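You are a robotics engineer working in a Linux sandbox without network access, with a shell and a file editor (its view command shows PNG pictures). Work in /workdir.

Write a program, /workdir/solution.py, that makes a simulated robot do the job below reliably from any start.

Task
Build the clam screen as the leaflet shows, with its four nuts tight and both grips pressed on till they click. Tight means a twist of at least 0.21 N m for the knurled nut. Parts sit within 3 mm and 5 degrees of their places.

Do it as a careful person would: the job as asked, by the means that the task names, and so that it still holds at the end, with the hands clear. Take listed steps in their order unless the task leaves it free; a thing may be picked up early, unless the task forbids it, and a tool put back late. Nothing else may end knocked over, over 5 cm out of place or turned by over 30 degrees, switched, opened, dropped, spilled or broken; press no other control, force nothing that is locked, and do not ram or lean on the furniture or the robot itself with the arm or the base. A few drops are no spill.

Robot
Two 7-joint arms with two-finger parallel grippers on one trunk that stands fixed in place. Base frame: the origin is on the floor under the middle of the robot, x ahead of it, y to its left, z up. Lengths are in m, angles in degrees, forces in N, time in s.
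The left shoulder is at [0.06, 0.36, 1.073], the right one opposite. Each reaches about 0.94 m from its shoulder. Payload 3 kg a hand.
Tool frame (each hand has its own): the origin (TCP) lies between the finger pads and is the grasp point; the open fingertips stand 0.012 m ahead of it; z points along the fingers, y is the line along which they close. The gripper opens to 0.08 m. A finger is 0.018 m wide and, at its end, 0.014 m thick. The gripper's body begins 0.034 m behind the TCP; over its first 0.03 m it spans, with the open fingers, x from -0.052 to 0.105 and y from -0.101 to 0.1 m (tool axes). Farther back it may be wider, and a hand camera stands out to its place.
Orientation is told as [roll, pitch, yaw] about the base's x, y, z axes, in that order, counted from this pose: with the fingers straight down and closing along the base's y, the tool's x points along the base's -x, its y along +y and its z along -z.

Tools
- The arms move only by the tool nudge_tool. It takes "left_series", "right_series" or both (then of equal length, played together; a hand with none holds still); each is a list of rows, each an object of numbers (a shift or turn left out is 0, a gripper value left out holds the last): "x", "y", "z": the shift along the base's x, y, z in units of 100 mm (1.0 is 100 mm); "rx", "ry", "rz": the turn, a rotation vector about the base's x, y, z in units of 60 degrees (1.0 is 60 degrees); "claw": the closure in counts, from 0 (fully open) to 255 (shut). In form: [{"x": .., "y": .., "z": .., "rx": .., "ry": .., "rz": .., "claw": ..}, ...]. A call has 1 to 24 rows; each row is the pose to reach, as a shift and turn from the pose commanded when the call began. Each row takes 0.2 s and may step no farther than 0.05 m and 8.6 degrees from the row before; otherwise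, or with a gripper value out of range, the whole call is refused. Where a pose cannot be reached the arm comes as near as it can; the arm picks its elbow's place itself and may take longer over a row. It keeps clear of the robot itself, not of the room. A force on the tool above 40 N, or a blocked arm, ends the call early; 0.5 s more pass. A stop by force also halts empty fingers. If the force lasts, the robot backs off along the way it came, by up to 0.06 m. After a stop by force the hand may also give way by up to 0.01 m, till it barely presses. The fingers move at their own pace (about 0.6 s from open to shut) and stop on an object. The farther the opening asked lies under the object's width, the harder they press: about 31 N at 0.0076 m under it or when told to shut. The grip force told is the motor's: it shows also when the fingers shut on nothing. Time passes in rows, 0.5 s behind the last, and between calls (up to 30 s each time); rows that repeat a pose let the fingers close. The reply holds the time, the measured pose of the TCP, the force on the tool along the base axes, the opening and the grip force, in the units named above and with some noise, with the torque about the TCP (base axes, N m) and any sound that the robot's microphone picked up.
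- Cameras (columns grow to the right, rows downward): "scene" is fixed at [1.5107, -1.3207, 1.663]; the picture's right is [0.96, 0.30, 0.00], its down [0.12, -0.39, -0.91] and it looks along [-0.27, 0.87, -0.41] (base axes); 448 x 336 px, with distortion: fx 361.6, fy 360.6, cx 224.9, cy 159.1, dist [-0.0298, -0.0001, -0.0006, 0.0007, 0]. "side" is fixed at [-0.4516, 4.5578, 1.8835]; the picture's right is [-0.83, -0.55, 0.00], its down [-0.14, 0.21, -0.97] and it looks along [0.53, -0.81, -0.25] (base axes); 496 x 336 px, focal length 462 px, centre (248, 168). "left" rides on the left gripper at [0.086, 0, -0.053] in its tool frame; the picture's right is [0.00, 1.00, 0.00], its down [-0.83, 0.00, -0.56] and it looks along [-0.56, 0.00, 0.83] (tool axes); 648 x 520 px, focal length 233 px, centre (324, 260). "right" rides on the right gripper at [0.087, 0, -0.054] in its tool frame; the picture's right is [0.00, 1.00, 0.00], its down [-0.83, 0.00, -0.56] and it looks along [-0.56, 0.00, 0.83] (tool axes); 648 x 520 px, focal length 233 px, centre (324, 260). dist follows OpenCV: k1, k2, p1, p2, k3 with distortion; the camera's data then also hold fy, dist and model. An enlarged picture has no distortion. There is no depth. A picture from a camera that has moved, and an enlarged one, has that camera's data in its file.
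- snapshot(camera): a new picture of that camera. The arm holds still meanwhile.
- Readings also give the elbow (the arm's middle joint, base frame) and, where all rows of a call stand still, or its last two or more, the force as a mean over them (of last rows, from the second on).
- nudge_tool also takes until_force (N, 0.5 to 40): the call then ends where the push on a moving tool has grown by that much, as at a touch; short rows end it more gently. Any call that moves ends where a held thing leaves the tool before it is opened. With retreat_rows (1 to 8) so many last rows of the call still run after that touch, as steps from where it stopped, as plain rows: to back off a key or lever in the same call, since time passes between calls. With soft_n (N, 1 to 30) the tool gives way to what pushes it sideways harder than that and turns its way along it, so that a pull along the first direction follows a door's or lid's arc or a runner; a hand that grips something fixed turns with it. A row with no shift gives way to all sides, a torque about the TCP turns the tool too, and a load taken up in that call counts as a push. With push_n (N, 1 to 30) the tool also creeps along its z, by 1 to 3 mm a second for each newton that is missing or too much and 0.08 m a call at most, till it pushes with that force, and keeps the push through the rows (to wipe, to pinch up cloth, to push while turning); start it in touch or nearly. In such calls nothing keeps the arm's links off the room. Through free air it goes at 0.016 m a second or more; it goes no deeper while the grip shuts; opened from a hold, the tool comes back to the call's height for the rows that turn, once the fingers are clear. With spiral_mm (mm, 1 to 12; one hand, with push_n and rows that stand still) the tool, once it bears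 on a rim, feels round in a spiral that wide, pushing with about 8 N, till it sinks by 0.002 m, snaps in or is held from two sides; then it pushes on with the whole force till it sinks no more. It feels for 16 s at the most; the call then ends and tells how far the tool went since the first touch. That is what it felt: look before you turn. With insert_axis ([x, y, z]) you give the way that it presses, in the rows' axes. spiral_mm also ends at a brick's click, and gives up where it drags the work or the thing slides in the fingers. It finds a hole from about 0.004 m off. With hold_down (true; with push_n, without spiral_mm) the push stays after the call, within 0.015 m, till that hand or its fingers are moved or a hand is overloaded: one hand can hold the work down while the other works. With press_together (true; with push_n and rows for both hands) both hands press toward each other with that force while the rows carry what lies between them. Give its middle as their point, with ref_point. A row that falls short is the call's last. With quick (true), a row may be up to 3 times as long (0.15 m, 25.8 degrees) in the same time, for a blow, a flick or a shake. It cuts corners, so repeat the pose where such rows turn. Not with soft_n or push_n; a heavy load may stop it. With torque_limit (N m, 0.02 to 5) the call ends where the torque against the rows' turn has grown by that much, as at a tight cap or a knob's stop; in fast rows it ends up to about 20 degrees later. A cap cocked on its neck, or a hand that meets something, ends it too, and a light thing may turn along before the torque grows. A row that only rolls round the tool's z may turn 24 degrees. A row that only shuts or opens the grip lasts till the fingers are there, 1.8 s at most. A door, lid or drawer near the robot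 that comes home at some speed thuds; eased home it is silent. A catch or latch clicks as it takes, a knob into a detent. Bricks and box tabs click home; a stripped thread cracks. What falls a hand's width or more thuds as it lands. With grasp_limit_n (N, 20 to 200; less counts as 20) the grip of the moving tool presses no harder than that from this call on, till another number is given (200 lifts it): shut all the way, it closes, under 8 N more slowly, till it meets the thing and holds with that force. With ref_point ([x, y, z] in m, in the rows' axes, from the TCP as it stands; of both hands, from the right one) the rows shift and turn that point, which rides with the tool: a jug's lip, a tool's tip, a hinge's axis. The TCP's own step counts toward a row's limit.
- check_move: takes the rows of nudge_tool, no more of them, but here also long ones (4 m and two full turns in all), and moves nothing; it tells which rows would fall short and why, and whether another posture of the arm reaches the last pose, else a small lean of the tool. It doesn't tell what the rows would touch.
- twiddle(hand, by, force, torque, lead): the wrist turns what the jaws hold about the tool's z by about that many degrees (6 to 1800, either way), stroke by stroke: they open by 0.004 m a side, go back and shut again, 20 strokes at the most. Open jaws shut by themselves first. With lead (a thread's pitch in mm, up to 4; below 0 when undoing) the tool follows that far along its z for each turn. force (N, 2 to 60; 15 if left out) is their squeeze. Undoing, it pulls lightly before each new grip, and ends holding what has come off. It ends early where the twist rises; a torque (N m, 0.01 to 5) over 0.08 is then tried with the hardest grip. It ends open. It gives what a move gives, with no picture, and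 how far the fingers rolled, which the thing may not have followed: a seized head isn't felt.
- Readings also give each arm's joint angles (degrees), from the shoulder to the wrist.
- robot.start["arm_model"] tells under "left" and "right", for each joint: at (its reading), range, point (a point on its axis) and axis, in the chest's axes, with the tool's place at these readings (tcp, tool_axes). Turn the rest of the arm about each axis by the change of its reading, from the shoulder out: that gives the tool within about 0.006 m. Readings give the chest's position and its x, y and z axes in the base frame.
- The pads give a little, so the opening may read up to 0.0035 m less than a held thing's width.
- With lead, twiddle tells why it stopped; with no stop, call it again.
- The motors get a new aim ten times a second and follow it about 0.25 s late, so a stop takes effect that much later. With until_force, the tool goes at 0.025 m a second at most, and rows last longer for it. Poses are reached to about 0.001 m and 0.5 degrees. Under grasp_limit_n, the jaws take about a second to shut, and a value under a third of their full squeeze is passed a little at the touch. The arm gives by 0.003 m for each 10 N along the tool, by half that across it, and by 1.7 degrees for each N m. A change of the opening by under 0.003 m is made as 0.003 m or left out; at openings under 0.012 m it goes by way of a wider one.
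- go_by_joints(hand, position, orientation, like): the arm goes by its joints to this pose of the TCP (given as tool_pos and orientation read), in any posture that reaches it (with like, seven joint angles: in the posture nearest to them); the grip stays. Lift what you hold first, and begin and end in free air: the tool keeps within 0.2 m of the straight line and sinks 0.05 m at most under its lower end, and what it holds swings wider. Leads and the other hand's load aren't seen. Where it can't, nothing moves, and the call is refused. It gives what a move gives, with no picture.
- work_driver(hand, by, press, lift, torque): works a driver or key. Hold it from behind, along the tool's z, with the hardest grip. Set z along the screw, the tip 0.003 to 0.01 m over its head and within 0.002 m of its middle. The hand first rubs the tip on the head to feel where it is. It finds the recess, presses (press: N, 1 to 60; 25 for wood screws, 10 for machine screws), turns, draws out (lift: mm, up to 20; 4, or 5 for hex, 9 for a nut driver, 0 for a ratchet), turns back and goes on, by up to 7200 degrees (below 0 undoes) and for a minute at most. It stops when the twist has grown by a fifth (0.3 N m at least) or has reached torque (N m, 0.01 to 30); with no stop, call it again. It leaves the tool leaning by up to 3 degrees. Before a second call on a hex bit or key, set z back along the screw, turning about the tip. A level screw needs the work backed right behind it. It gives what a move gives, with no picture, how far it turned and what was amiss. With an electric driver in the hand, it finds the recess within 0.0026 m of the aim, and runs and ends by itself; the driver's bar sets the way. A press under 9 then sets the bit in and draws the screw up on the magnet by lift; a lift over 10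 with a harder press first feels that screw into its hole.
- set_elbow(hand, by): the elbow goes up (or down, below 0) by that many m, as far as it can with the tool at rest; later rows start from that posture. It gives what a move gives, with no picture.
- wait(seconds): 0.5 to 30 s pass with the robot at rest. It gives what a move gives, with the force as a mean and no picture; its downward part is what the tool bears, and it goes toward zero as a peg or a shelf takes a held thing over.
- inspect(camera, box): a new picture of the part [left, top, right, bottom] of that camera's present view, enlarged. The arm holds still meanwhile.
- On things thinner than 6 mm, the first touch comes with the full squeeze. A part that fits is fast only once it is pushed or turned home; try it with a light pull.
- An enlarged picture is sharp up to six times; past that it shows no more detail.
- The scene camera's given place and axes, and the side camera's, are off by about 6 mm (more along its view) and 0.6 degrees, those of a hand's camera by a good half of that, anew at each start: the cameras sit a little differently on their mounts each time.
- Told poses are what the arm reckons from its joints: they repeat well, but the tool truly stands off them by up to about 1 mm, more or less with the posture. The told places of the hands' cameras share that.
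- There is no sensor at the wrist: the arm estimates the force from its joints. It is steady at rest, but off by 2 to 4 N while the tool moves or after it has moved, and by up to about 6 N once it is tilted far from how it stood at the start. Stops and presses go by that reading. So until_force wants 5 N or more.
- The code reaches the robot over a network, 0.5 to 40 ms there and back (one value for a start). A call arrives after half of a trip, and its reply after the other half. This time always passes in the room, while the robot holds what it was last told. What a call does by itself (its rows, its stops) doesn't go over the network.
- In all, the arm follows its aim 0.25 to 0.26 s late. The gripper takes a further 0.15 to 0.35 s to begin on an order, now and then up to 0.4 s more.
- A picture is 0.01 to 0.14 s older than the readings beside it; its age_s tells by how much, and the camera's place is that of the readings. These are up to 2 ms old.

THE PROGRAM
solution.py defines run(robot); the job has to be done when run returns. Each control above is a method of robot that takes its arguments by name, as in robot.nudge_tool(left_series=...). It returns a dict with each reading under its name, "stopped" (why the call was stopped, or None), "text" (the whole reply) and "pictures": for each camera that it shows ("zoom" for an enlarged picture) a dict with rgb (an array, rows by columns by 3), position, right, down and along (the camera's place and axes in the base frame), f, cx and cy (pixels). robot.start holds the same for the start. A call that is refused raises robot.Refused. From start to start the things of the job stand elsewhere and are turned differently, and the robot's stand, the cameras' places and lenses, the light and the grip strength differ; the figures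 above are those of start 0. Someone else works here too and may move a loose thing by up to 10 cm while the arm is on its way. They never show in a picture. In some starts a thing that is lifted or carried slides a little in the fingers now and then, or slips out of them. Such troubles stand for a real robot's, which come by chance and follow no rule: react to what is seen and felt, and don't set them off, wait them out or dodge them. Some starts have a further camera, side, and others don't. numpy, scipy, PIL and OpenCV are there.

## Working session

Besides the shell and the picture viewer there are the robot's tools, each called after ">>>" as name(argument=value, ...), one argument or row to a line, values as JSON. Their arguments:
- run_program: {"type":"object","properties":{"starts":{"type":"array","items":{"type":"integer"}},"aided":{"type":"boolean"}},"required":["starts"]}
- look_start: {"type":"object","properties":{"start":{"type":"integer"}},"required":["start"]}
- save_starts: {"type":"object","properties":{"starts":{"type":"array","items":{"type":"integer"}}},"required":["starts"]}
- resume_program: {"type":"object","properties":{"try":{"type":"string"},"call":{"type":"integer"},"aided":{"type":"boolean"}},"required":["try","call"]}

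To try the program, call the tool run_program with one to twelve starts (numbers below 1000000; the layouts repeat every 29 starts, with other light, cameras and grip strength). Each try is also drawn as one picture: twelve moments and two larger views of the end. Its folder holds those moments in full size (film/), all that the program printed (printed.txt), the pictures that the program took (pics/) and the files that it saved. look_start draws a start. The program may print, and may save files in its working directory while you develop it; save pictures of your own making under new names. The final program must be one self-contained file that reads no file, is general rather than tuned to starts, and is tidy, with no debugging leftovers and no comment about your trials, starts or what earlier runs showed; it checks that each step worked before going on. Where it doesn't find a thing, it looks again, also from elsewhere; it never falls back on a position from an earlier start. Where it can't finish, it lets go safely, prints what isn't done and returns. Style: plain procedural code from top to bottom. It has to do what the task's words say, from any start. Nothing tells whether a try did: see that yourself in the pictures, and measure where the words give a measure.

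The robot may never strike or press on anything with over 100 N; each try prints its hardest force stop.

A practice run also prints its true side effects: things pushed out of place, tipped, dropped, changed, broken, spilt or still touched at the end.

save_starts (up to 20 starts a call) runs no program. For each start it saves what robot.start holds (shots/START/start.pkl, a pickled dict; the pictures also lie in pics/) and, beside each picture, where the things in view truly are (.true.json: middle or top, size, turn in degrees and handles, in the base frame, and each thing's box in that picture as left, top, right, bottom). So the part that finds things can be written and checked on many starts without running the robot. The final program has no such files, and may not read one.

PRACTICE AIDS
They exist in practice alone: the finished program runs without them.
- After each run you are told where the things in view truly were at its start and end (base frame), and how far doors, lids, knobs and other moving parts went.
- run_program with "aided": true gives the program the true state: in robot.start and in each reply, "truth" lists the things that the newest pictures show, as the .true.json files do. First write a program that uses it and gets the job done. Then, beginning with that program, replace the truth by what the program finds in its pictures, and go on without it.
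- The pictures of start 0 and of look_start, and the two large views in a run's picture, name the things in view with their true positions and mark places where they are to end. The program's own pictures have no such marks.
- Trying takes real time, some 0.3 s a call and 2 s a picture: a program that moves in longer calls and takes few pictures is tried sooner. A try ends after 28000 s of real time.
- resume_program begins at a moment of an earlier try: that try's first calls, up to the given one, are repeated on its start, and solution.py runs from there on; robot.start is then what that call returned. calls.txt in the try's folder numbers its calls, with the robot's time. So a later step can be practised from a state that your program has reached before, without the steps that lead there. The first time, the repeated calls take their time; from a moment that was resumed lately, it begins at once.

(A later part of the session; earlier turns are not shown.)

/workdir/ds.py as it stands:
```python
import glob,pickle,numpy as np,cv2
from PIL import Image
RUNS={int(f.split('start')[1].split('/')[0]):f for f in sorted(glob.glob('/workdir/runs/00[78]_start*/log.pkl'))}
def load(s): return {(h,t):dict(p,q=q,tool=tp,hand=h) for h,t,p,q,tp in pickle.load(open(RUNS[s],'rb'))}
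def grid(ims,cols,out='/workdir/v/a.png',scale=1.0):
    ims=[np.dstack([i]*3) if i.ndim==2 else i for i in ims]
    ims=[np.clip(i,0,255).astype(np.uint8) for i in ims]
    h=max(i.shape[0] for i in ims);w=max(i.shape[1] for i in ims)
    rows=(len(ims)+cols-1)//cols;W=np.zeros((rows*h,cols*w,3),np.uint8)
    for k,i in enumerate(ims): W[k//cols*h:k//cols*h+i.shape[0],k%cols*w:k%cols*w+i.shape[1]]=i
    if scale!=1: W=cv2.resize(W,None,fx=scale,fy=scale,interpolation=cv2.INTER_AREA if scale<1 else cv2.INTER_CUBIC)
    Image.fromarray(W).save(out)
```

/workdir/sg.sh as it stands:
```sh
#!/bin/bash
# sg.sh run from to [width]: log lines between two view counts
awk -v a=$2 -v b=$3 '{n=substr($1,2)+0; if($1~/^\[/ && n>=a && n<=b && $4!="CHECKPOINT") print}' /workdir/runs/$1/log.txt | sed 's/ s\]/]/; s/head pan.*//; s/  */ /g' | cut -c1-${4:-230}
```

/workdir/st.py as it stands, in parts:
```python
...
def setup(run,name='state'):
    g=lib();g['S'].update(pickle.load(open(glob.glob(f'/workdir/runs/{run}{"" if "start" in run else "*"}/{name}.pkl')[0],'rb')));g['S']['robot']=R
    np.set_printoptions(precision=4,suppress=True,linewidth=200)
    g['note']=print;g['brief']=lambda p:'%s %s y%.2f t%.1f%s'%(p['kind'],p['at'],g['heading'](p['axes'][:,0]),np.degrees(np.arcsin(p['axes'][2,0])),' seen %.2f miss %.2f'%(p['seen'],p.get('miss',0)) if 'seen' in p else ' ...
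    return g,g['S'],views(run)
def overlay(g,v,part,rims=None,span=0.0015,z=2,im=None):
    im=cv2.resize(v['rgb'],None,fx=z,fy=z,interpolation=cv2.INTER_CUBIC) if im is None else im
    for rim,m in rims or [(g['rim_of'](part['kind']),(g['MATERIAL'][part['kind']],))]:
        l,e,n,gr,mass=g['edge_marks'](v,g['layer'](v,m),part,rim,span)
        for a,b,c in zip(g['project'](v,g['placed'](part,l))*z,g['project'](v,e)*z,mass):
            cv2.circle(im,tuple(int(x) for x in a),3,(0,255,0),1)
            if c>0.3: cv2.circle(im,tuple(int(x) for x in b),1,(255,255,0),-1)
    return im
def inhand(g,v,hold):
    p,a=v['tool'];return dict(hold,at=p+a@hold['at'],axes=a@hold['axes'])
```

>>> run_program(
  starts=[609,611,612,613,615,617,618,633,634,635,636,637],
  aided=true,
)

```text
start 609: the program ran to its end; ended at 1800 s after 698 calls; force stops 0; side effects: none; picture: runs/037_start609/film.png
truly, at the start (base frame, m): screen frame middle [0.874, -0.042, 0.749], turned 100.0 degrees; notched strip middle [0.786, 0.16, 0.74], turned -1.0 degrees; clamp strip middle [0.787, 0.214, 0.736], turned -1.0 degrees; notched strip middle [0.787, 0.268, 0.74], turned -1.0 degrees; clamp strip middle [0.78, 0.438, 0.724], turned -151.0 degrees; screen bar middle [0.65, -0.438, 0.738], turned 19.0 degrees; screen bar middle [0.691, -0.424, 0.738], turned 19.0 degrees; screen bar middle [0.732, -0.411, 0.738], turned 19.0 degrees; screen bar middle [0.773, -0.397, 0.738], turned 19.0 degrees; screen bar middle [0.814, -0.383, 0.738], turned 19.0 degrees; screen bar middle [0.854, -0.37, 0.738], turned 19.0 degrees; screen bar middle [0.896, -0.356, 0.738], turned -161.0 degrees; hand grip middle [0.683, 0.015, 0.732], turned 91.0 degrees; hand grip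 middle [0.581, -0.054, 0.732], turned 36.0 degrees; knurled nut middle [0.593, 0.175, 0.729], turned -103.0 degrees; knurled nut middle [0.621, 0.025, 0.729], turned -101.0 degrees
truly, at the end (base frame, m): screen frame middle [0.67, -0.021, 0.749], turned 90.0 degrees; notched strip middle [0.584, -0.021, 0.748], turned -90.0 degrees; clamp strip middle [0.755, -0.021, 0.76], turned -90.0 degrees; notched strip middle [0.755, -0.02, 0.748], turned -90.0 degrees; clamp strip middle [0.584, -0.022, 0.76], turned 90.0 degrees; screen bar middle [0.668, 0.046, 0.752], turned -90.0 degrees; screen bar middle [0.67, -0.119, 0.752], turned 90.0 degrees; screen bar middle [0.669, -0.086, 0.752], turned 90.0 degrees; screen bar middle [0.67, -0.053, 0.752], turned 90.0 degrees; screen bar middle [0.669, -0.02, 0.752], turned 90.0 degrees; screen bar middle [0.67, 0.013, 0.752], turned -90.0 degrees; screen bar middle [0.669, 0.079, 0.752], turned -90.0 degrees; hand grip middle [0.669, 0.117, 0.77], turned 79.0 degrees; hand grip middle [0.671, -0.159, 0.77], turned -79.0 degrees; knurled nut middle [0.584, 0.114, 0.774], turned 105.0 degrees; knurled nut middle [0.754, 0.115, 0.774], turned -113.0 degrees
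The screen is built.

start 611: the program ran to its end; ended at 1723 s after 657 calls; force stops 0; side effects: none; picture: runs/037_start611/film.png
truly, at the start (base frame, m): screen frame middle [0.776, 0.0, 0.749], turned 92.0 degrees; notched strip middle [0.743, 0.445, 0.728], turned 2.0 degrees; clamp strip middle [0.747, 0.266, 0.736], turned 9.0 degrees; notched strip middle [0.739, 0.32, 0.74], turned 9.0 degrees; clamp strip middle [0.731, 0.373, 0.736], turned 9.0 degrees; screen bar middle [0.651, -0.288, 0.738], turned -6.0 degrees; screen bar middle [0.693, -0.292, 0.738], turned -6.0 degrees; screen bar middle [0.736, -0.296, 0.738], turned -6.0 degrees; screen bar middle [0.779, -0.3, 0.738], turned -6.0 degrees; screen bar middle [0.822, -0.304, 0.738], turned -6.0 degrees; screen bar middle [0.865, -0.308, 0.738], turned -6.0 degrees; screen bar middle [0.909, -0.313, 0.738], turned 174.0 degrees; hand grip middle [0.604, 0.03, 0.732], turned 154.0 degrees; hand grip middle [0.591, -0.104, 0.732], turned 93.0 degrees; knurled nut middle [0.572, -0.195, 0.729], turned 60.0 degrees; knurled nut middle [0.639, -0.034, 0.729], turned 101.0 degrees
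truly, at the end (base frame, m): screen frame middle [0.66, 0.001, 0.749], turned 91.0 degrees; notched strip middle [0.575, -0.001, 0.748], turned -89.0 degrees; clamp strip middle [0.575, -0.002, 0.76], turned -89.0 degrees; notched strip middle [0.746, 0.003, 0.748], turned -88.0 degrees; clamp strip middle [0.745, 0.003, 0.76], turned -89.0 degrees; screen bar middle [0.662, -0.065, 0.752], turned -89.0 degrees; screen bar middle [0.662, -0.098, 0.752], turned -89.0 degrees; screen bar middle [0.662, -0.032, 0.752], turned -89.0 degrees; screen bar middle [0.661, 0.001, 0.752], turned -89.0 degrees; screen bar middle [0.66, 0.034, 0.752], turned 91.0 degrees; screen bar middle [0.659, 0.067, 0.752], turned 91.0 degrees; screen bar middle [0.658, 0.1, 0.752], turned -89.0 degrees; hand grip middle [0.657, 0.139, 0.77], turned 103.0 degrees; hand grip middle [0.664, -0.137, 0.77], turned -78.0 degrees; knurled nut middle [0.749, -0.132, 0.774], turned 72.0 degrees; knurled nut middle [0.742, 0.138, 0.774], turned 68.0 degrees
The screen is built.

start 612: the program ran to its end; ended at 1827 s after 696 calls; force stops 0; side effects: none; picture: runs/037_start612/film.png
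truly, at the start (base frame, m): screen frame middle [0.816, -0.131, 0.749], turned -93.0 degrees; notched strip middle [0.799, 0.095, 0.74], turned 2.0 degrees; clamp strip middle [0.798, 0.149, 0.736], turned 2.0 degrees; notched strip middle [0.796, 0.203, 0.74], turned 2.0 degrees; clamp strip middle [0.794, 0.257, 0.736], turned 2.0 degrees; screen bar middle [0.628, -0.472, 0.738], turned 13.0 degrees; screen bar middle [0.67, -0.462, 0.738], turned 13.0 degrees; screen bar middle [0.712, -0.452, 0.738], turned 13.0 degrees; screen bar middle [0.754, -0.442, 0.738], turned 13.0 degrees; screen bar middle [0.796, -0.433, 0.738], turned 13.0 degrees; screen bar middle [0.838, -0.423, 0.738], turned 13.0 degrees; screen bar middle [0.881, -0.413, 0.738], turned -167.0 degrees; hand grip middle [0.608, 0.044, 0.732], turned -111.0 degrees; hand grip middle [0.641, -0.086, 0.732], turned 18.0 degrees; knurled nut middle [0.663, 0.034, 0.729], turned -132.0 degrees; knurled nut middle [0.605, 0.164, 0.729], turned -98.0 degrees
truly, at the end (base frame, m): screen frame middle [0.67, -0.089, 0.749], turned -90.0 degrees; notched strip middle [0.586, -0.088, 0.748], turned 90.0 degrees; clamp strip middle [0.756, -0.089, 0.76], turned -90.0 degrees; notched strip middle [0.756, -0.089, 0.748], turned -90.0 degrees; clamp strip middle [0.586, -0.088, 0.76], turned -90.0 degrees; screen bar middle [0.67, 0.01, 0.752], turned 90.0 degrees; screen bar middle [0.672, -0.188, 0.752], turned -90.0 degrees; screen bar middle [0.671, -0.155, 0.752], turned 90.0 degrees; screen bar middle [0.672, -0.122, 0.752], turned 90.0 degrees; screen bar middle [0.672, -0.089, 0.752], turned 90.0 degrees; screen bar middle [0.671, -0.056, 0.752], turned 90.0 degrees; screen bar middle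 [0.672, -0.023, 0.752], turned -90.0 degrees; hand grip middle [0.671, 0.049, 0.77], turned 90.0 degrees; hand grip middle [0.67, -0.227, 0.77], turned -84.0 degrees; knurled nut middle [0.756, 0.046, 0.774], turned -31.0 degrees; knurled nut middle [0.586, 0.046, 0.774], turned 110.0 degrees
The screen is built.

start 613: the program ran to its end; ended at 1824 s after 706 calls; force stops 0; side effects: none; picture: runs/037_start613/film.png
truly, at the start (base frame, m): screen frame middle [0.805, -0.177, 0.749], turned 10.0 degrees; notched strip middle [0.835, 0.139, 0.74], turned -4.0 degrees; clamp strip middle [0.838, 0.192, 0.736], turned -4.0 degrees; notched strip middle [0.842, 0.246, 0.74], turned -4.0 degrees; clamp strip middle [0.808, 0.36, 0.732], turned -159.0 degrees; screen bar middle [0.677, -0.418, 0.738], turned -6.0 degrees; screen bar middle [0.719, -0.423, 0.738], turned -6.0 degrees; screen bar middle [0.762, -0.428, 0.738], turned -6.0 degrees; screen bar middle [0.805, -0.433, 0.738], turned -6.0 degrees; screen bar middle [0.848, -0.438, 0.738], turned -6.0 degrees; screen bar middle [0.89, -0.442, 0.738], turned -6.0 degrees; screen bar middle [0.934, -0.447, 0.738], turned 174.0 degrees; hand grip middle [0.596, -0.15, 0.732], turned 62.0 degrees; hand grip middle [0.623, 0.049, 0.732], turned -19.0 degrees; knurled nut middle [0.596, -0.283, 0.729], turned 119.0 degrees; knurled nut middle [0.65, 0.108, 0.729], turned 12.0 degrees
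truly, at the end (base frame, m): screen frame middle [0.675, -0.042, 0.749], turned 90.0 degrees; notched strip middle [0.59, -0.042, 0.748], turned 90.0 degrees; clamp strip middle [0.76, -0.042, 0.76], turned -90.0 degrees; notched strip middle [0.761, -0.042, 0.748], turned -90.0 degrees; clamp strip middle [0.591, -0.042, 0.76], turned -90.0 degrees; screen bar middle [0.676, -0.075, 0.752], turned -90.0 degrees; screen bar middle [0.676, -0.141, 0.752], turned -90.0 degrees; screen bar middle [0.676, -0.108, 0.752], turned -90.0 degrees; screen bar middle [0.676, -0.042, 0.752], turned -90.0 degrees; screen bar middle [0.676, -0.009, 0.752], turned -90.0 degrees; screen bar middle [0.676, 0.024, 0.752], turned -90.0 degrees; screen bar middle [0.676, 0.057, 0.752], turned 90.0 degrees; hand grip middle [0.676, -0.18, 0.77], turned -84.0 degrees; hand grip middle [0.675, 0.096, 0.77], turned 79.0 degrees; knurled nut middle [0.761, -0.176, 0.774], turned -128.0 degrees; knurled nut middle [0.591, -0.177, 0.774], turned -8.0 degrees
The screen is built.

start 615: the program ran to its end; ended at 1760 s after 666 calls; force stops 0; side effects: none; picture: runs/037_start615/film.png
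truly, at the start (base frame, m): screen frame middle [0.779, 0.083, 0.749], turned -87.0 degrees; notched strip middle [0.739, 0.298, 0.74], turned 10.0 degrees; clamp strip middle [0.73, 0.351, 0.736], turned 10.0 degrees; notched strip middle [0.72, 0.405, 0.74], turned 10.0 degrees; clamp strip middle [0.711, 0.458, 0.736], turned 10.0 degrees; screen bar middle [0.578, -0.286, 0.738], turned -5.0 degrees; screen bar middle [0.621, -0.29, 0.738], turned -5.0 degrees; screen bar middle [0.664, -0.294, 0.738], turned -5.0 degrees; screen bar middle [0.707, -0.298, 0.738], turned -5.0 degrees; screen bar middle [0.75, -0.302, 0.738], turned -5.0 degrees; screen bar middle [0.792, -0.306, 0.738], turned -5.0 degrees; screen bar middle [0.837, -0.311, 0.738], turned 175.0 degrees; hand grip middle [0.567, 0.065, 0.732], turned -162.0 degrees; hand grip middle [0.92, -0.234, 0.732], turned -168.0 degrees; knurled nut middle [0.676, -0.109, 0.729], turned 95.0 degrees; knurled nut middle [0.892, -0.126, 0.729], turned 86.0 degrees
truly, at the end (base frame, m): screen frame middle [0.663, 0.029, 0.749], turned -86.0 degrees; notched strip middle [0.578, 0.022, 0.748], turned -86.0 degrees; clamp strip middle [0.578, 0.023, 0.76], turned -86.0 degrees; notched strip middle [0.748, 0.034, 0.748], turned -86.0 degrees; clamp strip middle [0.748, 0.035, 0.76], turned -86.0 degrees; screen bar middle [0.671, -0.071, 0.752], turned -86.0 degrees; screen bar middle [0.669, -0.038, 0.752], turned -86.0 degrees; screen bar middle [0.666, -0.005, 0.752], turned -86.0 degrees; screen bar middle [0.664, 0.028, 0.752], turned -86.0 degrees; screen bar middle [0.661, 0.061, 0.752], turned 94.0 degrees; screen bar middle [0.659, 0.094, 0.752], turned -86.0 degrees; screen bar middle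 [0.657, 0.127, 0.752], turned 94.0 degrees; hand grip middle [0.653, 0.166, 0.77], turned 80.0 degrees; hand grip middle [0.672, -0.109, 0.77], turned -75.0 degrees; knurled nut middle [0.756, -0.1, 0.774], turned 125.0 degrees; knurled nut middle [0.587, -0.112, 0.774], turned -42.0 degrees
The screen is built.

start 617: the program ran to its end; ended at 1836 s after 690 calls; force stops 0; side effects: none; picture: runs/037_start617/film.png
truly, at the start (base frame, m): screen frame middle [0.779, 0.0, 0.749], turned -89.0 degrees; notched strip middle [0.738, 0.203, 0.74], turned 7.0 degrees; clamp strip middle [0.772, 0.266, 0.736], turned 3.0 degrees; notched strip middle [0.733, 0.443, 0.728], turned -5.0 degrees; clamp strip middle [0.866, 0.32, 0.736], turned 179.0 degrees; screen bar middle [0.677, -0.318, 0.738], turned 1.0 degrees; screen bar middle [0.72, -0.317, 0.738], turned 1.0 degrees; screen bar middle [0.763, -0.316, 0.738], turned 1.0 degrees; screen bar middle [0.806, -0.315, 0.738], turned 1.0 degrees; screen bar middle [0.849, -0.315, 0.738], turned 1.0 degrees; screen bar middle [0.892, -0.314, 0.738], turned 1.0 degrees; screen bar middle [0.936, -0.313, 0.738], turned -179.0 degrees; hand grip middle [0.536, -0.092, 0.732], turned -39.0 degrees; hand grip middle [0.581, -0.006, 0.732], turned -90.0 degrees; knurled nut middle [0.627, -0.037, 0.729], turned -1.0 degrees; knurled nut middle [0.611, 0.061, 0.729], turned 93.0 degrees
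truly, at the end (base frame, m): screen frame middle [0.657, -0.031, 0.749], turned -82.0 degrees; notched strip middle [0.574, -0.043, 0.748], turned 98.0 degrees; clamp strip middle [0.742, -0.019, 0.76], turned -82.0 degrees; notched strip middle [0.742, -0.02, 0.748], turned -82.0 degrees; clamp strip middle [0.573, -0.043, 0.76], turned 98.0 degrees; screen bar middle [0.668, -0.097, 0.752], turned -82.0 degrees; screen bar middle [0.672, -0.129, 0.752], turned -82.0 degrees; screen bar middle [0.663, -0.064, 0.752], turned -82.0 degrees; screen bar middle [0.658, -0.032, 0.752], turned 98.0 degrees; screen bar middle [0.654, 0.001, 0.752], turned -82.0 degrees; screen bar middle [0.65, 0.035, 0.752], turned -82.0 degrees; screen bar middle [0.646, 0.067, 0.752], turned -82.0 degrees; hand grip middle [0.639, 0.106, 0.77], turned 59.0 degrees; hand grip middle [0.676, -0.168, 0.77], turned 65.0 degrees; knurled nut middle [0.76, -0.154, 0.774], turned -20.0 degrees; knurled nut middle [0.724, 0.114, 0.774], turned 67.0 degrees
The screen is built.

start 618: the program ran to its end; ended at 1821 s after 709 calls; force stops 0; side effects: none; picture: runs/037_start618/film.png
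truly, at the start (base frame, m): screen frame middle [0.797, -0.084, 0.749], turned -98.0 degrees; notched strip middle [0.753, 0.174, 0.74], turned 0.0 degrees; clamp strip middle [0.855, 0.222, 0.736], turned 2.0 degrees; notched strip middle [0.813, 0.275, 0.737], turned 0.0 degrees; clamp strip middle [0.673, 0.399, 0.727], turned -33.0 degrees; screen bar middle [0.646, -0.371, 0.738], turned -5.0 degrees; screen bar middle [0.689, -0.375, 0.738], turned -5.0 degrees; screen bar middle [0.732, -0.379, 0.738], turned -5.0 degrees; screen bar middle [0.774, -0.383, 0.738], turned -5.0 degrees; screen bar middle [0.817, -0.387, 0.738], turned -5.0 degrees; screen bar middle [0.86, -0.391, 0.738], turned -5.0 degrees; screen bar middle [0.904, -0.395, 0.738], turned 175.0 degrees; hand grip middle [0.59, 0.082, 0.732], turned 108.0 degrees; hand grip middle [0.546, -0.217, 0.732], turned -141.0 degrees; knurled nut middle [0.568, -0.086, 0.729], turned -126.0 degrees; knurled nut middle [0.634, -0.088, 0.729], turned -92.0 degrees
truly, at the end (base frame, m): screen frame middle [0.634, -0.031, 0.749], turned -93.0 degrees; notched strip middle [0.549, -0.026, 0.748], turned -93.0 degrees; clamp strip middle [0.718, -0.035, 0.76], turned -93.0 degrees; notched strip middle [0.718, -0.035, 0.748], turned -93.0 degrees; clamp strip middle [0.549, -0.025, 0.76], turned -93.0 degrees; screen bar middle [0.629, -0.129, 0.752], turned -93.0 degrees; screen bar middle [0.63, -0.096, 0.752], turned -93.0 degrees; screen bar middle [0.632, -0.064, 0.752], turned 87.0 degrees; screen bar middle [0.633, -0.03, 0.752], turned -93.0 degrees; screen bar middle [0.636, 0.002, 0.752], turned 87.0 degrees; screen bar middle [0.637, 0.035, 0.752], turned 87.0 degrees; screen bar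 middle [0.638, 0.069, 0.752], turned 87.0 degrees; hand grip middle [0.641, 0.107, 0.77], turned 74.0 degrees; hand grip middle [0.627, -0.168, 0.77], turned -71.0 degrees; knurled nut middle [0.726, 0.1, 0.774], turned 59.0 degrees; knurled nut middle [0.712, -0.17, 0.774], turned -139.0 degrees
The screen is built.

start 633: the program ran to its end; ended at 1703 s after 649 calls; force stops 0; side effects: none; picture: runs/037_start633/film.png
truly, at the start (base frame, m): screen frame middle [0.779, -0.139, 0.749], turned -88.0 degrees; notched strip middle [0.771, 0.11, 0.74], turned 4.0 degrees; clamp strip middle [0.768, 0.164, 0.736], turned 4.0 degrees; notched strip middle [0.764, 0.218, 0.74], turned 4.0 degrees; clamp strip middle [0.779, 0.342, 0.732], turned 150.0 degrees; screen bar middle [0.614, -0.412, 0.738], turned 1.0 degrees; screen bar middle [0.657, -0.412, 0.738], turned 1.0 degrees; screen bar middle [0.7, -0.411, 0.738], turned 1.0 degrees; screen bar middle [0.743, -0.41, 0.738], turned 1.0 degrees; screen bar middle [0.786, -0.409, 0.738], turned 1.0 degrees; screen bar middle [0.829, -0.408, 0.738], turned 1.0 degrees; screen bar middle [0.873, -0.408, 0.738], turned -179.0 degrees; hand grip middle [0.557, -0.179, 0.732], turned -20.0 degrees; hand grip middle [0.599, -0.036, 0.732], turned 176.0 degrees; knurled nut middle [0.636, -0.107, 0.729], turned 41.0 degrees; knurled nut middle [0.56, 0.118, 0.729], turned -140.0 degrees
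truly, at the end (base frame, m): screen frame middle [0.645, -0.08, 0.749], turned -84.0 degrees; notched strip middle [0.561, -0.089, 0.748], turned 97.0 degrees; clamp strip middle [0.561, -0.089, 0.76], turned 97.0 degrees; notched strip middle [0.731, -0.07, 0.748], turned -84.0 degrees; clamp strip middle [0.731, -0.071, 0.76], turned 96.0 degrees; screen bar middle [0.653, -0.145, 0.752], turned -84.0 degrees; screen bar middle [0.657, -0.178, 0.752], turned -84.0 degrees; screen bar middle [0.649, -0.112, 0.752], turned -84.0 degrees; screen bar middle [0.645, -0.079, 0.752], turned -84.0 degrees; screen bar middle [0.642, -0.047, 0.752], turned -83.0 degrees; screen bar middle [0.638, -0.014, 0.752], turned -84.0 degrees; screen bar middle [0.634, 0.019, 0.752], turned -84.0 degrees; hand grip middle [0.63, 0.057, 0.77], turned -94.0 degrees; hand grip middle [0.661, -0.217, 0.77], turned 74.0 degrees; knurled nut middle [0.745, -0.205, 0.774], turned -41.0 degrees; knurled nut middle [0.576, -0.223, 0.774], turned 117.0 degrees
The screen is built.

start 634: the program ran to its end; ended at 1745 s after 679 calls; force stops 0; side effects: none; picture: runs/037_start634/film.png
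truly, at the start (base frame, m): screen frame middle [0.809, -0.054, 0.749], turned -75.0 degrees; notched strip middle [0.778, 0.192, 0.738], turned 3.0 degrees; clamp strip middle [0.806, 0.411, 0.724], turned 174.0 degrees; notched strip middle [0.688, 0.271, 0.74], turned -179.0 degrees; clamp strip middle [0.714, 0.32, 0.736], turned -4.0 degrees; screen bar middle [0.577, -0.417, 0.738], turned 6.0 degrees; screen bar middle [0.62, -0.413, 0.738], turned 6.0 degrees; screen bar middle [0.663, -0.408, 0.738], turned 6.0 degrees; screen bar middle [0.705, -0.404, 0.738], turned 6.0 degrees; screen bar middle [0.748, -0.4, 0.738], turned 6.0 degrees; screen bar middle [0.791, -0.395, 0.738], turned 6.0 degrees; screen bar middle [0.835, -0.39, 0.738], turned -174.0 degrees; hand grip middle [0.583, -0.212, 0.732], turned -163.0 degrees; hand grip middle [0.622, -0.021, 0.732], turned -129.0 degrees; knurled nut middle [0.63, 0.045, 0.729], turned -100.0 degrees; knurled nut middle [0.552, -0.08, 0.729], turned -140.0 degrees
truly, at the end (base frame, m): screen frame middle [0.65, -0.052, 0.749], turned -80.0 degrees; notched strip middle [0.566, -0.066, 0.748], turned 100.0 degrees; clamp strip middle [0.565, -0.067, 0.76], turned 100.0 degrees; notched strip middle [0.733, -0.037, 0.748], turned 100.0 degrees; clamp strip middle [0.733, -0.038, 0.76], turned -80.0 degrees; screen bar middle [0.661, -0.116, 0.752], turned -80.0 degrees; screen bar middle [0.667, -0.149, 0.752], turned -80.0 degrees; screen bar middle [0.655, -0.084, 0.752], turned -80.0 degrees; screen bar middle [0.65, -0.051, 0.752], turned 100.0 degrees; screen bar middle [0.644, -0.019, 0.752], turned -80.0 degrees; screen bar middle [0.638, 0.013, 0.752], turned -80.0 degrees; screen bar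 middle [0.632, 0.046, 0.752], turned -80.0 degrees; hand grip middle [0.626, 0.084, 0.77], turned -88.0 degrees; hand grip middle [0.673, -0.188, 0.77], turned 93.0 degrees; knurled nut middle [0.71, 0.096, 0.774], turned 33.0 degrees; knurled nut middle [0.543, 0.067, 0.774], turned -26.0 degrees
The screen is built.

start 635: the program ran to its end; ended at 1733 s after 655 calls; force stops 0; side effects: none; picture: runs/037_start635/film.png
truly, at the start (base frame, m): screen frame middle [0.787, -0.111, 0.749], turned -83.0 degrees; notched strip middle [0.746, 0.174, 0.74], turned -18.0 degrees; clamp strip middle [0.763, 0.225, 0.736], turned -18.0 degrees; notched strip middle [0.779, 0.277, 0.74], turned -18.0 degrees; clamp strip middle [0.796, 0.328, 0.736], turned -18.0 degrees; screen bar middle [0.626, -0.426, 0.738], turned -8.0 degrees; screen bar middle [0.668, -0.432, 0.738], turned -8.0 degrees; screen bar middle [0.711, -0.437, 0.738], turned -8.0 degrees; screen bar middle [0.754, -0.443, 0.738], turned -8.0 degrees; screen bar middle [0.796, -0.449, 0.738], turned -8.0 degrees; screen bar middle [0.839, -0.454, 0.738], turned -8.0 degrees; screen bar middle [0.883, -0.46, 0.738], turned 172.0 degrees; hand grip middle [0.628, -0.033, 0.732], turned 105.0 degrees; hand grip middle [0.607, -0.172, 0.732], turned 179.0 degrees; knurled nut middle [0.621, -0.107, 0.729], turned -51.0 degrees; knurled nut middle [0.569, 0.139, 0.729], turned 3.0 degrees
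truly, at the end (base frame, m): screen frame middle [0.644, -0.05, 0.749], turned -83.0 degrees; notched strip middle [0.728, -0.04, 0.748], turned -83.0 degrees; clamp strip middle [0.728, -0.04, 0.76], turned -83.0 degrees; notched strip middle [0.559, -0.061, 0.748], turned -83.0 degrees; clamp strip middle [0.559, -0.06, 0.76], turned -83.0 degrees; screen bar middle [0.65, -0.116, 0.752], turned 97.0 degrees; screen bar middle [0.654, -0.149, 0.752], turned -83.0 degrees; screen bar middle [0.648, -0.083, 0.752], turned -83.0 degrees; screen bar middle [0.643, -0.05, 0.752], turned -83.0 degrees; screen bar middle [0.639, -0.018, 0.752], turned -83.0 degrees; screen bar middle [0.635, 0.015, 0.752], turned -83.0 degrees; screen bar middle [0.632, 0.048, 0.752], turned 97.0 degrees; hand grip middle [0.661, -0.187, 0.77], turned 79.0 degrees; hand grip middle [0.627, 0.087, 0.77], turned -71.0 degrees; knurled nut middle [0.543, 0.073, 0.774], turned -56.0 degrees; knurled nut middle [0.712, 0.094, 0.774], turned 177.0 degrees
The screen is built.

start 636: the program ran to its end; ended at 1765 s after 666 calls; force stops 1, the hardest at 40 N; side effects: none; picture: runs/037_start636/film.png
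truly, at the start (base frame, m): screen frame middle [0.805, -0.067, 0.749], turned 84.0 degrees; notched strip middle [0.774, 0.156, 0.74], turned 10.0 degrees; clamp strip middle [0.764, 0.21, 0.736], turned 10.0 degrees; notched strip middle [0.797, 0.263, 0.736], turned -168.0 degrees; clamp strip middle [0.719, 0.378, 0.731], turned -24.0 degrees; screen bar middle [0.663, -0.444, 0.738], turned -2.0 degrees; screen bar middle [0.706, -0.445, 0.738], turned -2.0 degrees; screen bar middle [0.749, -0.447, 0.738], turned -2.0 degrees; screen bar middle [0.792, -0.448, 0.738], turned -2.0 degrees; screen bar middle [0.835, -0.449, 0.738], turned -2.0 degrees; screen bar middle [0.878, -0.45, 0.738], turned -2.0 degrees; screen bar middle [0.922, -0.452, 0.738], turned 178.0 degrees; hand grip middle [0.571, 0.001, 0.732], turned 44.0 degrees; hand grip middle [0.64, -0.053, 0.732], turned -24.0 degrees; knurled nut middle [0.619, -0.188, 0.729], turned 62.0 degrees; knurled nut middle [0.634, -0.111, 0.729], turned -90.0 degrees
truly, at the end (base frame, m): screen frame middle [0.627, -0.061, 0.749], turned 92.0 degrees; notched strip middle [0.542, -0.064, 0.748], turned -88.0 degrees; clamp strip middle [0.542, -0.064, 0.76], turned -88.0 degrees; notched strip middle [0.712, -0.058, 0.748], turned -88.0 degrees; clamp strip middle [0.712, -0.058, 0.76], turned -88.0 degrees; screen bar middle [0.629, -0.127, 0.752], turned 92.0 degrees; screen bar middle [0.631, -0.16, 0.752], turned -88.0 degrees; screen bar middle [0.628, -0.094, 0.752], turned -88.0 degrees; screen bar middle [0.627, -0.061, 0.752], turned -88.0 degrees; screen bar middle [0.626, -0.028, 0.752], turned -88.0 degrees; screen bar middle [0.625, 0.005, 0.752], turned -88.0 degrees; screen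 bar middle [0.624, 0.038, 0.752], turned 92.0 degrees; hand grip middle [0.623, 0.077, 0.77], turned 78.0 degrees; hand grip middle [0.632, -0.199, 0.77], turned -78.0 degrees; knurled nut middle [0.547, -0.199, 0.774], turned 35.0 degrees; knurled nut middle [0.708, 0.077, 0.774], turned 81.0 degrees
The screen is built.

start 637: the program ran to its end; ended at 1829 s after 712 calls; force stops 0; side effects: none; picture: runs/037_start637/film.png
truly, at the start (base frame, m): screen frame middle [0.765, -0.074, 0.749], turned -86.0 degrees; notched strip middle [0.864, 0.129, 0.731], turned -177.0 degrees; clamp strip middle [0.795, 0.219, 0.736], turned 2.0 degrees; notched strip middle [0.793, 0.273, 0.74], turned 2.0 degrees; clamp strip middle [0.778, 0.39, 0.731], turned -148.0 degrees; screen bar middle [0.622, -0.367, 0.738], turned -4.0 degrees; screen bar middle [0.664, -0.37, 0.738], turned -4.0 degrees; screen bar middle [0.707, -0.373, 0.738], turned -4.0 degrees; screen bar middle [0.75, -0.377, 0.738], turned -4.0 degrees; screen bar middle [0.793, -0.38, 0.738], turned -4.0 degrees; screen bar middle [0.836, -0.383, 0.738], turned -4.0 degrees; screen bar middle [0.88, -0.387, 0.738], turned 176.0 degrees; hand grip middle [0.583, -0.063, 0.732], turned -52.0 degrees; hand grip middle [0.585, -0.203, 0.732], turned 89.0 degrees; knurled nut middle [0.537, -0.313, 0.729], turned 62.0 degrees; knurled nut middle [0.608, 0.014, 0.729], turned 146.0 degrees
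truly, at the end (base frame, m): screen frame middle [0.63, -0.061, 0.749], turned -88.0 degrees; notched strip middle [0.715, -0.058, 0.748], turned 92.0 degrees; clamp strip middle [0.545, -0.064, 0.76], turned -88.0 degrees; notched strip middle [0.546, -0.064, 0.748], turned -88.0 degrees; clamp strip middle [0.715, -0.059, 0.76], turned -88.0 degrees; screen bar middle [0.633, -0.127, 0.752], turned 92.0 degrees; screen bar middle [0.633, -0.159, 0.752], turned -88.0 degrees; screen bar middle [0.632, -0.094, 0.752], turned -88.0 degrees; screen bar middle [0.631, -0.061, 0.752], turned -88.0 degrees; screen bar middle [0.63, -0.028, 0.752], turned 92.0 degrees; screen bar middle [0.629, 0.006, 0.752], turned -88.0 degrees; screen bar middle [0.628, 0.038, 0.752], turned -88.0 degrees; hand grip middle [0.626, 0.077, 0.77], turned 118.0 degrees; hand grip middle [0.635, -0.199, 0.77], turned -78.0 degrees; knurled nut middle [0.711, 0.077, 0.774], turned -61.0 degrees; knurled nut middle [0.541, 0.071, 0.774], turned -32.0 degrees
The screen is built.
```

```bash
cd /workdir; python3 lg.py 037 2000 | sed 's/|[LR]ba@[0-9]* *//g; s/|sh@[0-9]* //g; s/!heard: snap!/S/g' | cut -c1-700; grep -h twists runs/037*/log.txt | sed 's/.*twists//' | cut -c1-70 | awk '{print $1}' | sort -n | sed -n '1p;$p'; grep -h twists runs/037*/log.txt | grep -vc 'True, True, True\]'
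```

```text
609 |DRAG |Lbl@29  |Lbl@35  |Lre@76  |Lre@82  |Lnu@88 6.5 tw tw tw T |Rnu@93 ! 4 (right hand): the held thing left t! <<stopped in row 4 (right hand): the held thin@95 c409>> |Rnu@105 5.6 tw tw tw T |Lnu@110 5.8 tw tw tw T |Rnu@115 6.6 tw tw tw T |Lgr@120 7.8 t0.0 S p-1.3 |Rgr@126 7.8 t-0.3 S p-1.6 END 1800s
611 |DRAG |Lbl@31  |Lbl@37  |Lre@78  |Lre@84  |Lnu@90 5.5 tw tw tw T |Rnu@95 5.0 tw tw tw T |Lnu@100 5.8 tw tw tw T |Rnu@105 6.2 tw tw tw T |Lgr@110 7.2 t0.4 S p-0.8 |Rgr@116 7.8 t-0.0 S p-1.2 END 1723s
612 |DRAG |Lbl@31  |Lbl@37  <<the hands cannot get at a bar fill < build@73 c284>> |Lre@82 <<the frame is not where it was seen sight_fra@87 c334>> |Lre@91  |Lre@97  |Lnu@103 5.7 tw tw tw T |Rnu@108 6.2 tw tw tw T |Lnu@113 5.6 tw tw tw T |Rnu@118 6.1 tw tw tw T |Lgr@123 8.4 t0.4 S p-0.9 |Rgr@129 8.1 t0.4 S p-1.0 END 1827s
613 |DRAG |DRAG |Lbl@35  |Lbl@41  drawn  |Lre@86  |Lre@92  |Lnu@98 6.4 tw tw tw T |Rnu@103 6.4 tw tw tw T |Rnu@108 6.0 tw tw tw T tw T |Lnu@114 6.2 tw tw tw T |Lgr@119 7.6 t-0.1 S p-1.5 |Rgr@125 8.0 t0.4 S p-0.9 END 1824s
615 |DRAG |Lbl@29  |Lbl@35  |Lre@76  |Lre@82  |Lnu@88 5.1 tw tw tw T |Rnu@93 5.8 tw tw tw T |Lnu@98 5.8 tw tw tw T |Rnu@105 6.5 tw tw tw T |Lgr@110 7.9 t-0.0 S p-1.1 |Rgr@118 7.8 t-0.3 S p-1.4 END 1760s
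617 <<the fingers do not get round the grip take <@25 c84>> |DRAG |Lbl@37  |Lbl@43  drawn  |Lre@88  |Lre@94  |Lnu@100 5.8 tw tw tw T |Rnu@105 5.7 tw tw tw T |Rnu@110 6.1 tw tw tw T |Lnu@115 6.5 tw tw tw T |Rgr@120 7.9 t-0.3 S p-1.6 |Lgr@126 7.9 t0.3 S p-0.8 END 1836s
618 <<a grip is not where it was seen take < shift@29 c97>> |DRAG |Lbl@39  |Lbl@45  |Lre@86  |Lre@92  |Lnu@98 5.5 tw tw tw T |Rnu@103 6.1 tw tw tw T |Lnu@108 5.7 tw tw tw T tw T |Rnu@114 5.5 tw tw tw T |Lgr@119 8.7 t0.1 S p-1.3 |Rgr@125 7.5 t-0.5 S p-1.5 END 1821s
633 |DRAG |Lbl@32  |Lbl@38  |Lre@79  |Lre@85  |Rnu@91 6.3 tw tw tw T |Rnu@96 6.0 tw tw tw T |Lnu@101 5.3 tw tw tw T |Rnu@106 5.7 tw tw T |Rgr@111 8.0 t-0.7 S p-2.0 |Lgr@117 7.7 t0.0 S p-1.3 END 1703s
634 |DRAG |Lbl@33  |Lbl@39  |Lre@80  |Lre@86  |Lnu@92 5.9 tw tw tw T |Rnu@97 5.9 tw tw tw T |Lnu@102 13.7 5.5 tw tw tw T |Rnu@109 5.8 tw tw tw T |Rgr@114 9.1 t-0.3 S p-1.5 |Lgr@120 8.2 t-0.5 S p-1.4 END 1745s
635 |DRAG |Lbl@32  |Lbl@38  |Lre@79  |Lre@85  |Lnu@91 5.0 tw tw tw T |Rnu@96 6.2 tw tw tw T |Rnu@101 4.1 tw tw tw T |Lnu@106 5.5 tw tw tw T |Rgr@111 8.9 t0.0 S p-1.4 |Lgr@117 8.0 t-0.4 S p-1.6 END 1732s
636 |DRAG |Lbl@32  |Lbl@38  drawn  |Lre@83  |Lre@89  |Lnu@95 5.5 tw tw tw T |Rnu@100 5.7 tw tw tw T |Lnu@105 5.6 tw tw tw T |Rnu@110 5.7 tw tw tw T |Lgr@115 8.0 t-0.2 S p-1.3 |Rgr@121 8.7 t-0.6 S p-1.5 END 1765s
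637 <<the fingers do not hold the grip check_hold @24 c73>> |DRAG |UP@38 |Rbl@42  |Lbl@48  |Lre@89  |Lre@95  |Rnu@101 5.8 tw tw tw T |Rnu@106 ! 6 (right hand): the held thing left t! <<stopped in row 6 (right hand): the held thin@108 c459>> |Rnu@112 6.2 tw tw tw T |Lnu@117 5.9 tw tw tw T |Lnu@122 5.9 tw tw tw T |Lgr@127 8.6 t-0.2 S p-1.4 |Rgr@133 8.8 t-0.2 S p-1.0 END 1829s
24.6
40.3
3
```

```bash
cd /workdir && ./sg.sh 037_start612 66 88 200 | grep -v -E ' (lie|gripped|entry|felt|carried|held) ' | head -40; echo; grep -h twists runs/037*/log.txt | grep -v 'True, True, True\]'; grep -n -i -E 'force|stopp' runs/037_start636/log.txt | cut -c1-260 | head; grep -n -i 'above\|40' runs/037_start636/calls.txt | head -5
```

```text
[67 c256 473s] frame frame [ 0.6707 -0.0897 0.73 ] y90.32 t0.0 seen 0.83 miss 1.00 E0,1,0 y-0 t0
[67 c261 484s] down 1.7 [-1.7 -0.7 3.9] False
[68 c264 487s] seated bar 1 0.81 0.9
[68 c264 487s] plan 4.254 right bar [ 0.8823 -0.4161 0.7345] y103.08 t0.9 seen 0.87 miss 1.09 bar [ 0.6704 -0.0237 0.752 ] y-179.68 t-0.0 [ 5. -17. 0.]
[70 c268 492s] take right bar [ 0.8823 -0.4161 0.7345] y103.08 t0.9 seen 0.87 miss 1.09 -> bar [ 0.8794 -0.4135 0.7388] y102.77 t-0.2 seen 0.93 miss 0.74 E1,0,-1 y0 t90 hold [-0.008 -0. 0.008] 0.026 4
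[72 c276 505s] frame frame [ 0.6707 -0.0895 0.73 ] y90.36 t-0.0 seen 0.81 miss 0.94 E0,1,0 y-0 t0
[72 c281 516s] down 1.1 [ 0.6 -1.2 2.9] False
[73 c284 519s] seated bar 1 0.96 0.5
[73 c284 519s] TROUBLE the hands cannot get at a bar fill < build
[77 c297 544s] seated bar 4 0.06 18.0
[77 c297 544s] stock frame [ 0.672 -0.089 0.7312] y90.16 t-0.0 seen 0.74 miss 0.93 ba re re nu nu nu nu gr gr ['E1,3,4 y0 t90', 'E-1,1,-0 y0 t0', 'E-2,-0,1 y0 t0', 'X', 'X', 'E-0,-0,0 t0', 'E-1,-0,0 t
[77 c297 544s] plan 3.425 right bar [ 0.6269 -0.4748 0.7343] y102.99 t1.7 seen 0.94 miss 1.04 bar [0.6717 0.01 0.7532] y-179.84 t-0.0 [-2. 18. 0.]
[79 c301 563s] take right bar [ 0.6269 -0.4748 0.7343] y102.99 t1.7 seen 0.94 miss 1.04 -> bar [ 0.6278 -0.4723 0.7384] y102.92 t0.3 seen 0.97 miss 0.72 E0,0,-0 y0 t90 hold [-0.008 0. 0.008] 0.026 3.3
[81 c309 576s] frame frame [ 0.6708 -0.0896 0.73 ] y90.13 t-0.0 seen 0.62 miss 1.34 E0,1,0 y-0 t0
[81 c314 587s] down -0.1 [-0.5 0.6 0.2] False
[82 c317 590s] seated bar 1 1.00 0.9
[82 c317 590s] plan 3.028 left red [0.7962 0.2571 0.7348] y1.74 t0.2 seen 0.95 miss 0.66 red [ 0.7558 -0.0894 0.7605] y-89.87 t-0.0 [ 0. -15. 0.]
[85 c326 607s] take left red [0.7962 0.2571 0.7348] y1.74 t0.2 seen 0.95 miss 0.66 -> red [0.7951 0.2573 0.7359] y1.93 t-0.3 seen 0.91 miss 0.70 E-1,-0,0 y0 t0 hold [-0.0455 0. 0.0235] 0.036 2.881
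[87 c334 620s] frame frame [ 0.6708 -0.0888 0.73 ] y90.07 t0.0 seen 0.31 miss 1.52 E0,-0,0 y-0 t0
[87 c334 620s] TROUBLE the frame is not where it was seen sight_frame < hover < put_in < fill < build
[87 c338 630s] set l [0.7466 0.2559 0.748 ] off [ 0.5 -0.3 1.1] F [1.6, 1.6, 2.8] T [-0.17, -0.36, -0.05] w 0.0214 35.8 

[113 c548 1398s] twists 24.6 [False, False, False, False, True, False, False] []
[93 c394 848s] twists 31.6 [False, False, False, False, True, True, False] [-13.0]
[113 c549 1406s] twists 26.3 [False, False, False, False, False, False, True] [44.0]
246:[121 c628 1700s] touch -0.2 stopped in row 13 (left hand): the force on the tool changed by as much as was asked; the commanded pose now lies on the row's line, as far along as the tool got 
261:[127 c660 1753s] touch -0.6 stopped in row 12 (right hand): the force on the tool changed by as much as was asked; the commanded pose now lies on the row's line, as far along as the tool got heard: snap
23:23 40.3 s nudge_tool
40:40 86.4 s nudge_tool
115:115 240.0 s nudge_tool
140:140 280.4 s nudge_tool
173:173 340.8 s nudge_tool
```

```bash
cd /workdir && grep -E 'twiddle|pressed|drawn|dragged|post' runs/037_start636/log.txt | sed 's/  */ /g' | cut -c1-250 | head -30; grep -h '\] frame frame' runs/037*/log.txt runs/036*/log.txt runs/034*/log.txt| awk '{for(i=1;i<=NF;i++) if($i=="seen") print $(i+1)}' | sort -n | head -30 | tr '\n' ' '; for r in runs/037*; do echo -n "$(basename $r) "; grep -h '\] frame frame' $r/log.txt | awk '{for(i=1;i<=NF;i++) if($i=="seen") print $(i+1)}' | sort -n | head -5 | tr '\n' ' '; echo; done
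```

```text
[30 c112 232s] post l [0.7342 0.0761 0.7611] off [-0.1 0.1 0.5] F [-0.6, 0.0, 0.5] T [0.05, 0.01, -0.03] w 0.0056 34.2 
[30 c112 232s] post r [ 0.7915 -0.2046 0.7532] off [-0. -0.5 -0.4] F [0.5, 0.2, 1.5] T [-0.16, 0.02, -0.08] w 0.0081 33.9 
[30 c114 238s] dragged l [0.5409 0.0724 0.761 ] off [-0.1 0. 0.4] F [-0.3, -1.7, -1.2] T [0.19, 0.29, -0.01] w 0.0056 33.9 
[30 c114 238s] dragged r [ 0.6348 -0.1981 0.7538] off [ 0.7 -0.2 0.2] F [-1.1, 2.9, -6.7] T [-0.46, -0.45, 0.18] w 0.0078 34 
[32 c118 242s] dragged frame [ 0.6302 -0.0601 0.7305] y92.01 t-0.3 seen 0.99 miss 0.34
[46 c173 341s] drawn r [ 0.6703 -0.449 0.7442] off [ 0.3 0. -0.3] F [2.6, -0.3, -0.7] T [0.2, 0.1, 0.03] w 0.0115 33.8 
[99 c388 777s] twiddle l [0.7105 0.0766 0.7819] off [0. 0. 0.] F [-0.3, -0.7, 0.4] T [0.19, 0.18, -0.13] w 0.0418 0 fingers rolled: 950.0 | strokes: 6
[99 c391 842s] twiddle l [0.7102 0.0767 0.7833] off [0. 0. 0.] F [-0.3, -0.9, 1.1] T [0.17, 0.1, -0.02] w 0.0429 0.1 fingers rolled: 960.0 | strokes: 6
[99 c394 880s] twiddle l [0.7101 0.0769 0.7838] off [0. 0. 0.] F [-0.4, 1.0, 0.1] T [-0.1, 0.05, -0.2] w 0.0418 0.1 the twist at the wrist rose to the torque asked for fingers rolled: 244.0 | strokes: 4
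[104 c446 1030s] twiddle r [ 0.7179 -0.1936 0.7827] off [0. 0. 0.] F [-0.5, 1.4, -0.1] T [-0.04, -0.16, 0.12] w 0.0425 0.1 fingers rolled: 1120.0 | strokes: 7
[104 c449 1096s] twiddle r [ 0.7182 -0.1934 0.782 ] off [0. 0. 0.] F [-1.3, -0.7, 1.8] T [0.01, -0.05, 0.0] w 0.0418 0 fingers rolled: 970.0 | strokes: 6
[104 c452 1122s] twiddle r [ 0.7183 -0.1936 0.7844] off [0. 0. 0.] F [-0.4, -0.2, 0.3] T [-0.08, -0.15, -0.01] w 0.0429 0.1 the twist at the wrist rose to the torque asked for fingers rolled: 64.0 | strokes: 3
[109 c503 1266s] twiddle l [0.5391 0.0705 0.7827] off [0. 0. 0.] F [0.8, 0.4, -0.8] T [-0.09, 0.35, 0.03] w 0.0425 0 fingers rolled: 1090.0 | strokes: 7
[109 c506 1331s] twiddle l [0.5384 0.0708 0.7825] off [0. 0. 0.] F [0.1, 0.2, 0.9] T [0.14, 0.08, -0.06] w 0.0429 0.1 fingers rolled: 960.0 | strokes: 6
[109 c509 1358s] twiddle l [0.5377 0.0709 0.784 ] off [0. 0. 0.] F [-0.5, -1.0, 0.2] T [0.08, 0.02, -0.14] w 0.0422 0.1 the twist at the wrist rose to the torque asked for fingers rolled: 115.0 | strokes: 3
[114 c561 1502s] twiddle r [ 0.5476 -0.199 0.784 ] off [0. 0. 0.] F [-1.7, 0.9, 0.8] T [-0.21, -0.13, 0.02] w 0.0425 0 fingers rolled: 970.0 | strokes: 6
[114 c564 1568s] twiddle r [ 0.5473 -0.1995 0.7837] off [0. 0. 0.] F [-0.6, 1.2, 1.3] T [-0.05, 0.03, 0.03] w 0.0429 0 fingers rolled: 970.0 | strokes: 6
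[114 c567 1597s] twiddle r [ 0.5465 -0.1992 0.7851] off [0. 0. 0.] F [-1.4, 0.1, 1.9] T [-0.12, -0.09, 0.07] w 0.0429 0 the twist at the wrist rose to the torque asked for fingers rolled: 206.0 | strokes: 3
[121 c629 1701s] pressed -1.3 [-1.8 0.2 0.9]
[127 c661 1756s] pressed -1.5 [-7.6 -0.5 23.9]
0.31 0.38 0.40 0.42 0.43 0.43 0.44 0.44 0.45 0.46 0.47 0.48 0.49 0.49 0.49 0.50 0.50 0.53 0.54 0.54 0.54 0.61 0.62 0.63 0.64 0.65 0.67 0.68 0.68 0.68 037_start609 0.50 0.76 0.81 0.83 0.84 
037_start611 0.65 0.70 0.80 0.88 0.91 
037_start612 0.31 0.43 0.62 0.81 0.83 
037_start613 0.48 0.84 0.86 0.86 0.89 
037_start615 0.61 0.74 0.76 0.77 0.80 
037_start617 0.47 0.72 0.76 0.83 0.85 
037_start618 0.54 0.69 0.76 0.79 0.81 
037_start633 0.49 0.74 0.80 0.81 0.88 
037_start634 0.50 0.83 0.83 0.83 0.85 
037_start635 0.38 0.83 0.84 0.84 0.85 
037_start636 0.45 0.68 0.68 0.75 0.80 
037_start637 0.44 0.67 0.78 0.83 0.87 
```

```bash
cd /workdir && for r in 612 635 637 636; do grep -B6 -E '\] frame frame.* seen 0\.[34]' runs/037_start$r/log.txt | grep -E 'plan|frame frame' | cut -c1-190; done; cat > t46.py <<'P'
from st import *
import sys
run=sys.argv[1]; n=int(sys.argv[2])
g,S,V=setup(run); ims=[]
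for v in V[n-2:n]:
    for s,f in zip(S['seats'],v['filled']): s['filled']=f
    S['frame']=v['frame']
    v['hidden']=[g['corners'](inhand(g,v,v['held']))]
    ims.append(overlay(g,v,S['frame'],g['frame_rims'](),z=1))
cv2.imwrite('v/a.png',np.hstack(ims)[:,:,::-1])
P
python3 t46.py 037_start612 87
```

```text
[87 c334 620s] frame frame [ 0.6708 -0.0888  0.73  ] y90.07 t0.0 seen 0.31 miss 1.52 E0,-0,0 y-0 t0
[96 c367 691s] frame frame [ 0.6708 -0.0888  0.73  ] y90.11 t0.0 seen 0.43 miss 1.45 E0,-0,0 y-0 t0
[84 c325 586s] frame frame [ 0.6451 -0.0499  0.73  ] y96.40 t0.0 seen 0.38 miss 1.45 E-1,-0,0 y-0 t0
[94 c361 668s] frame frame [ 0.63 -0.06  0.73] y91.30 t0.0 seen 0.44 miss 1.44 E0,0,0 y-0 t0
[88 c337 632s] frame frame [ 0.6292 -0.0593  0.73  ] y91.42 t0.0 seen 0.45 miss 1.14 E1,-1,0 y1 t0
```

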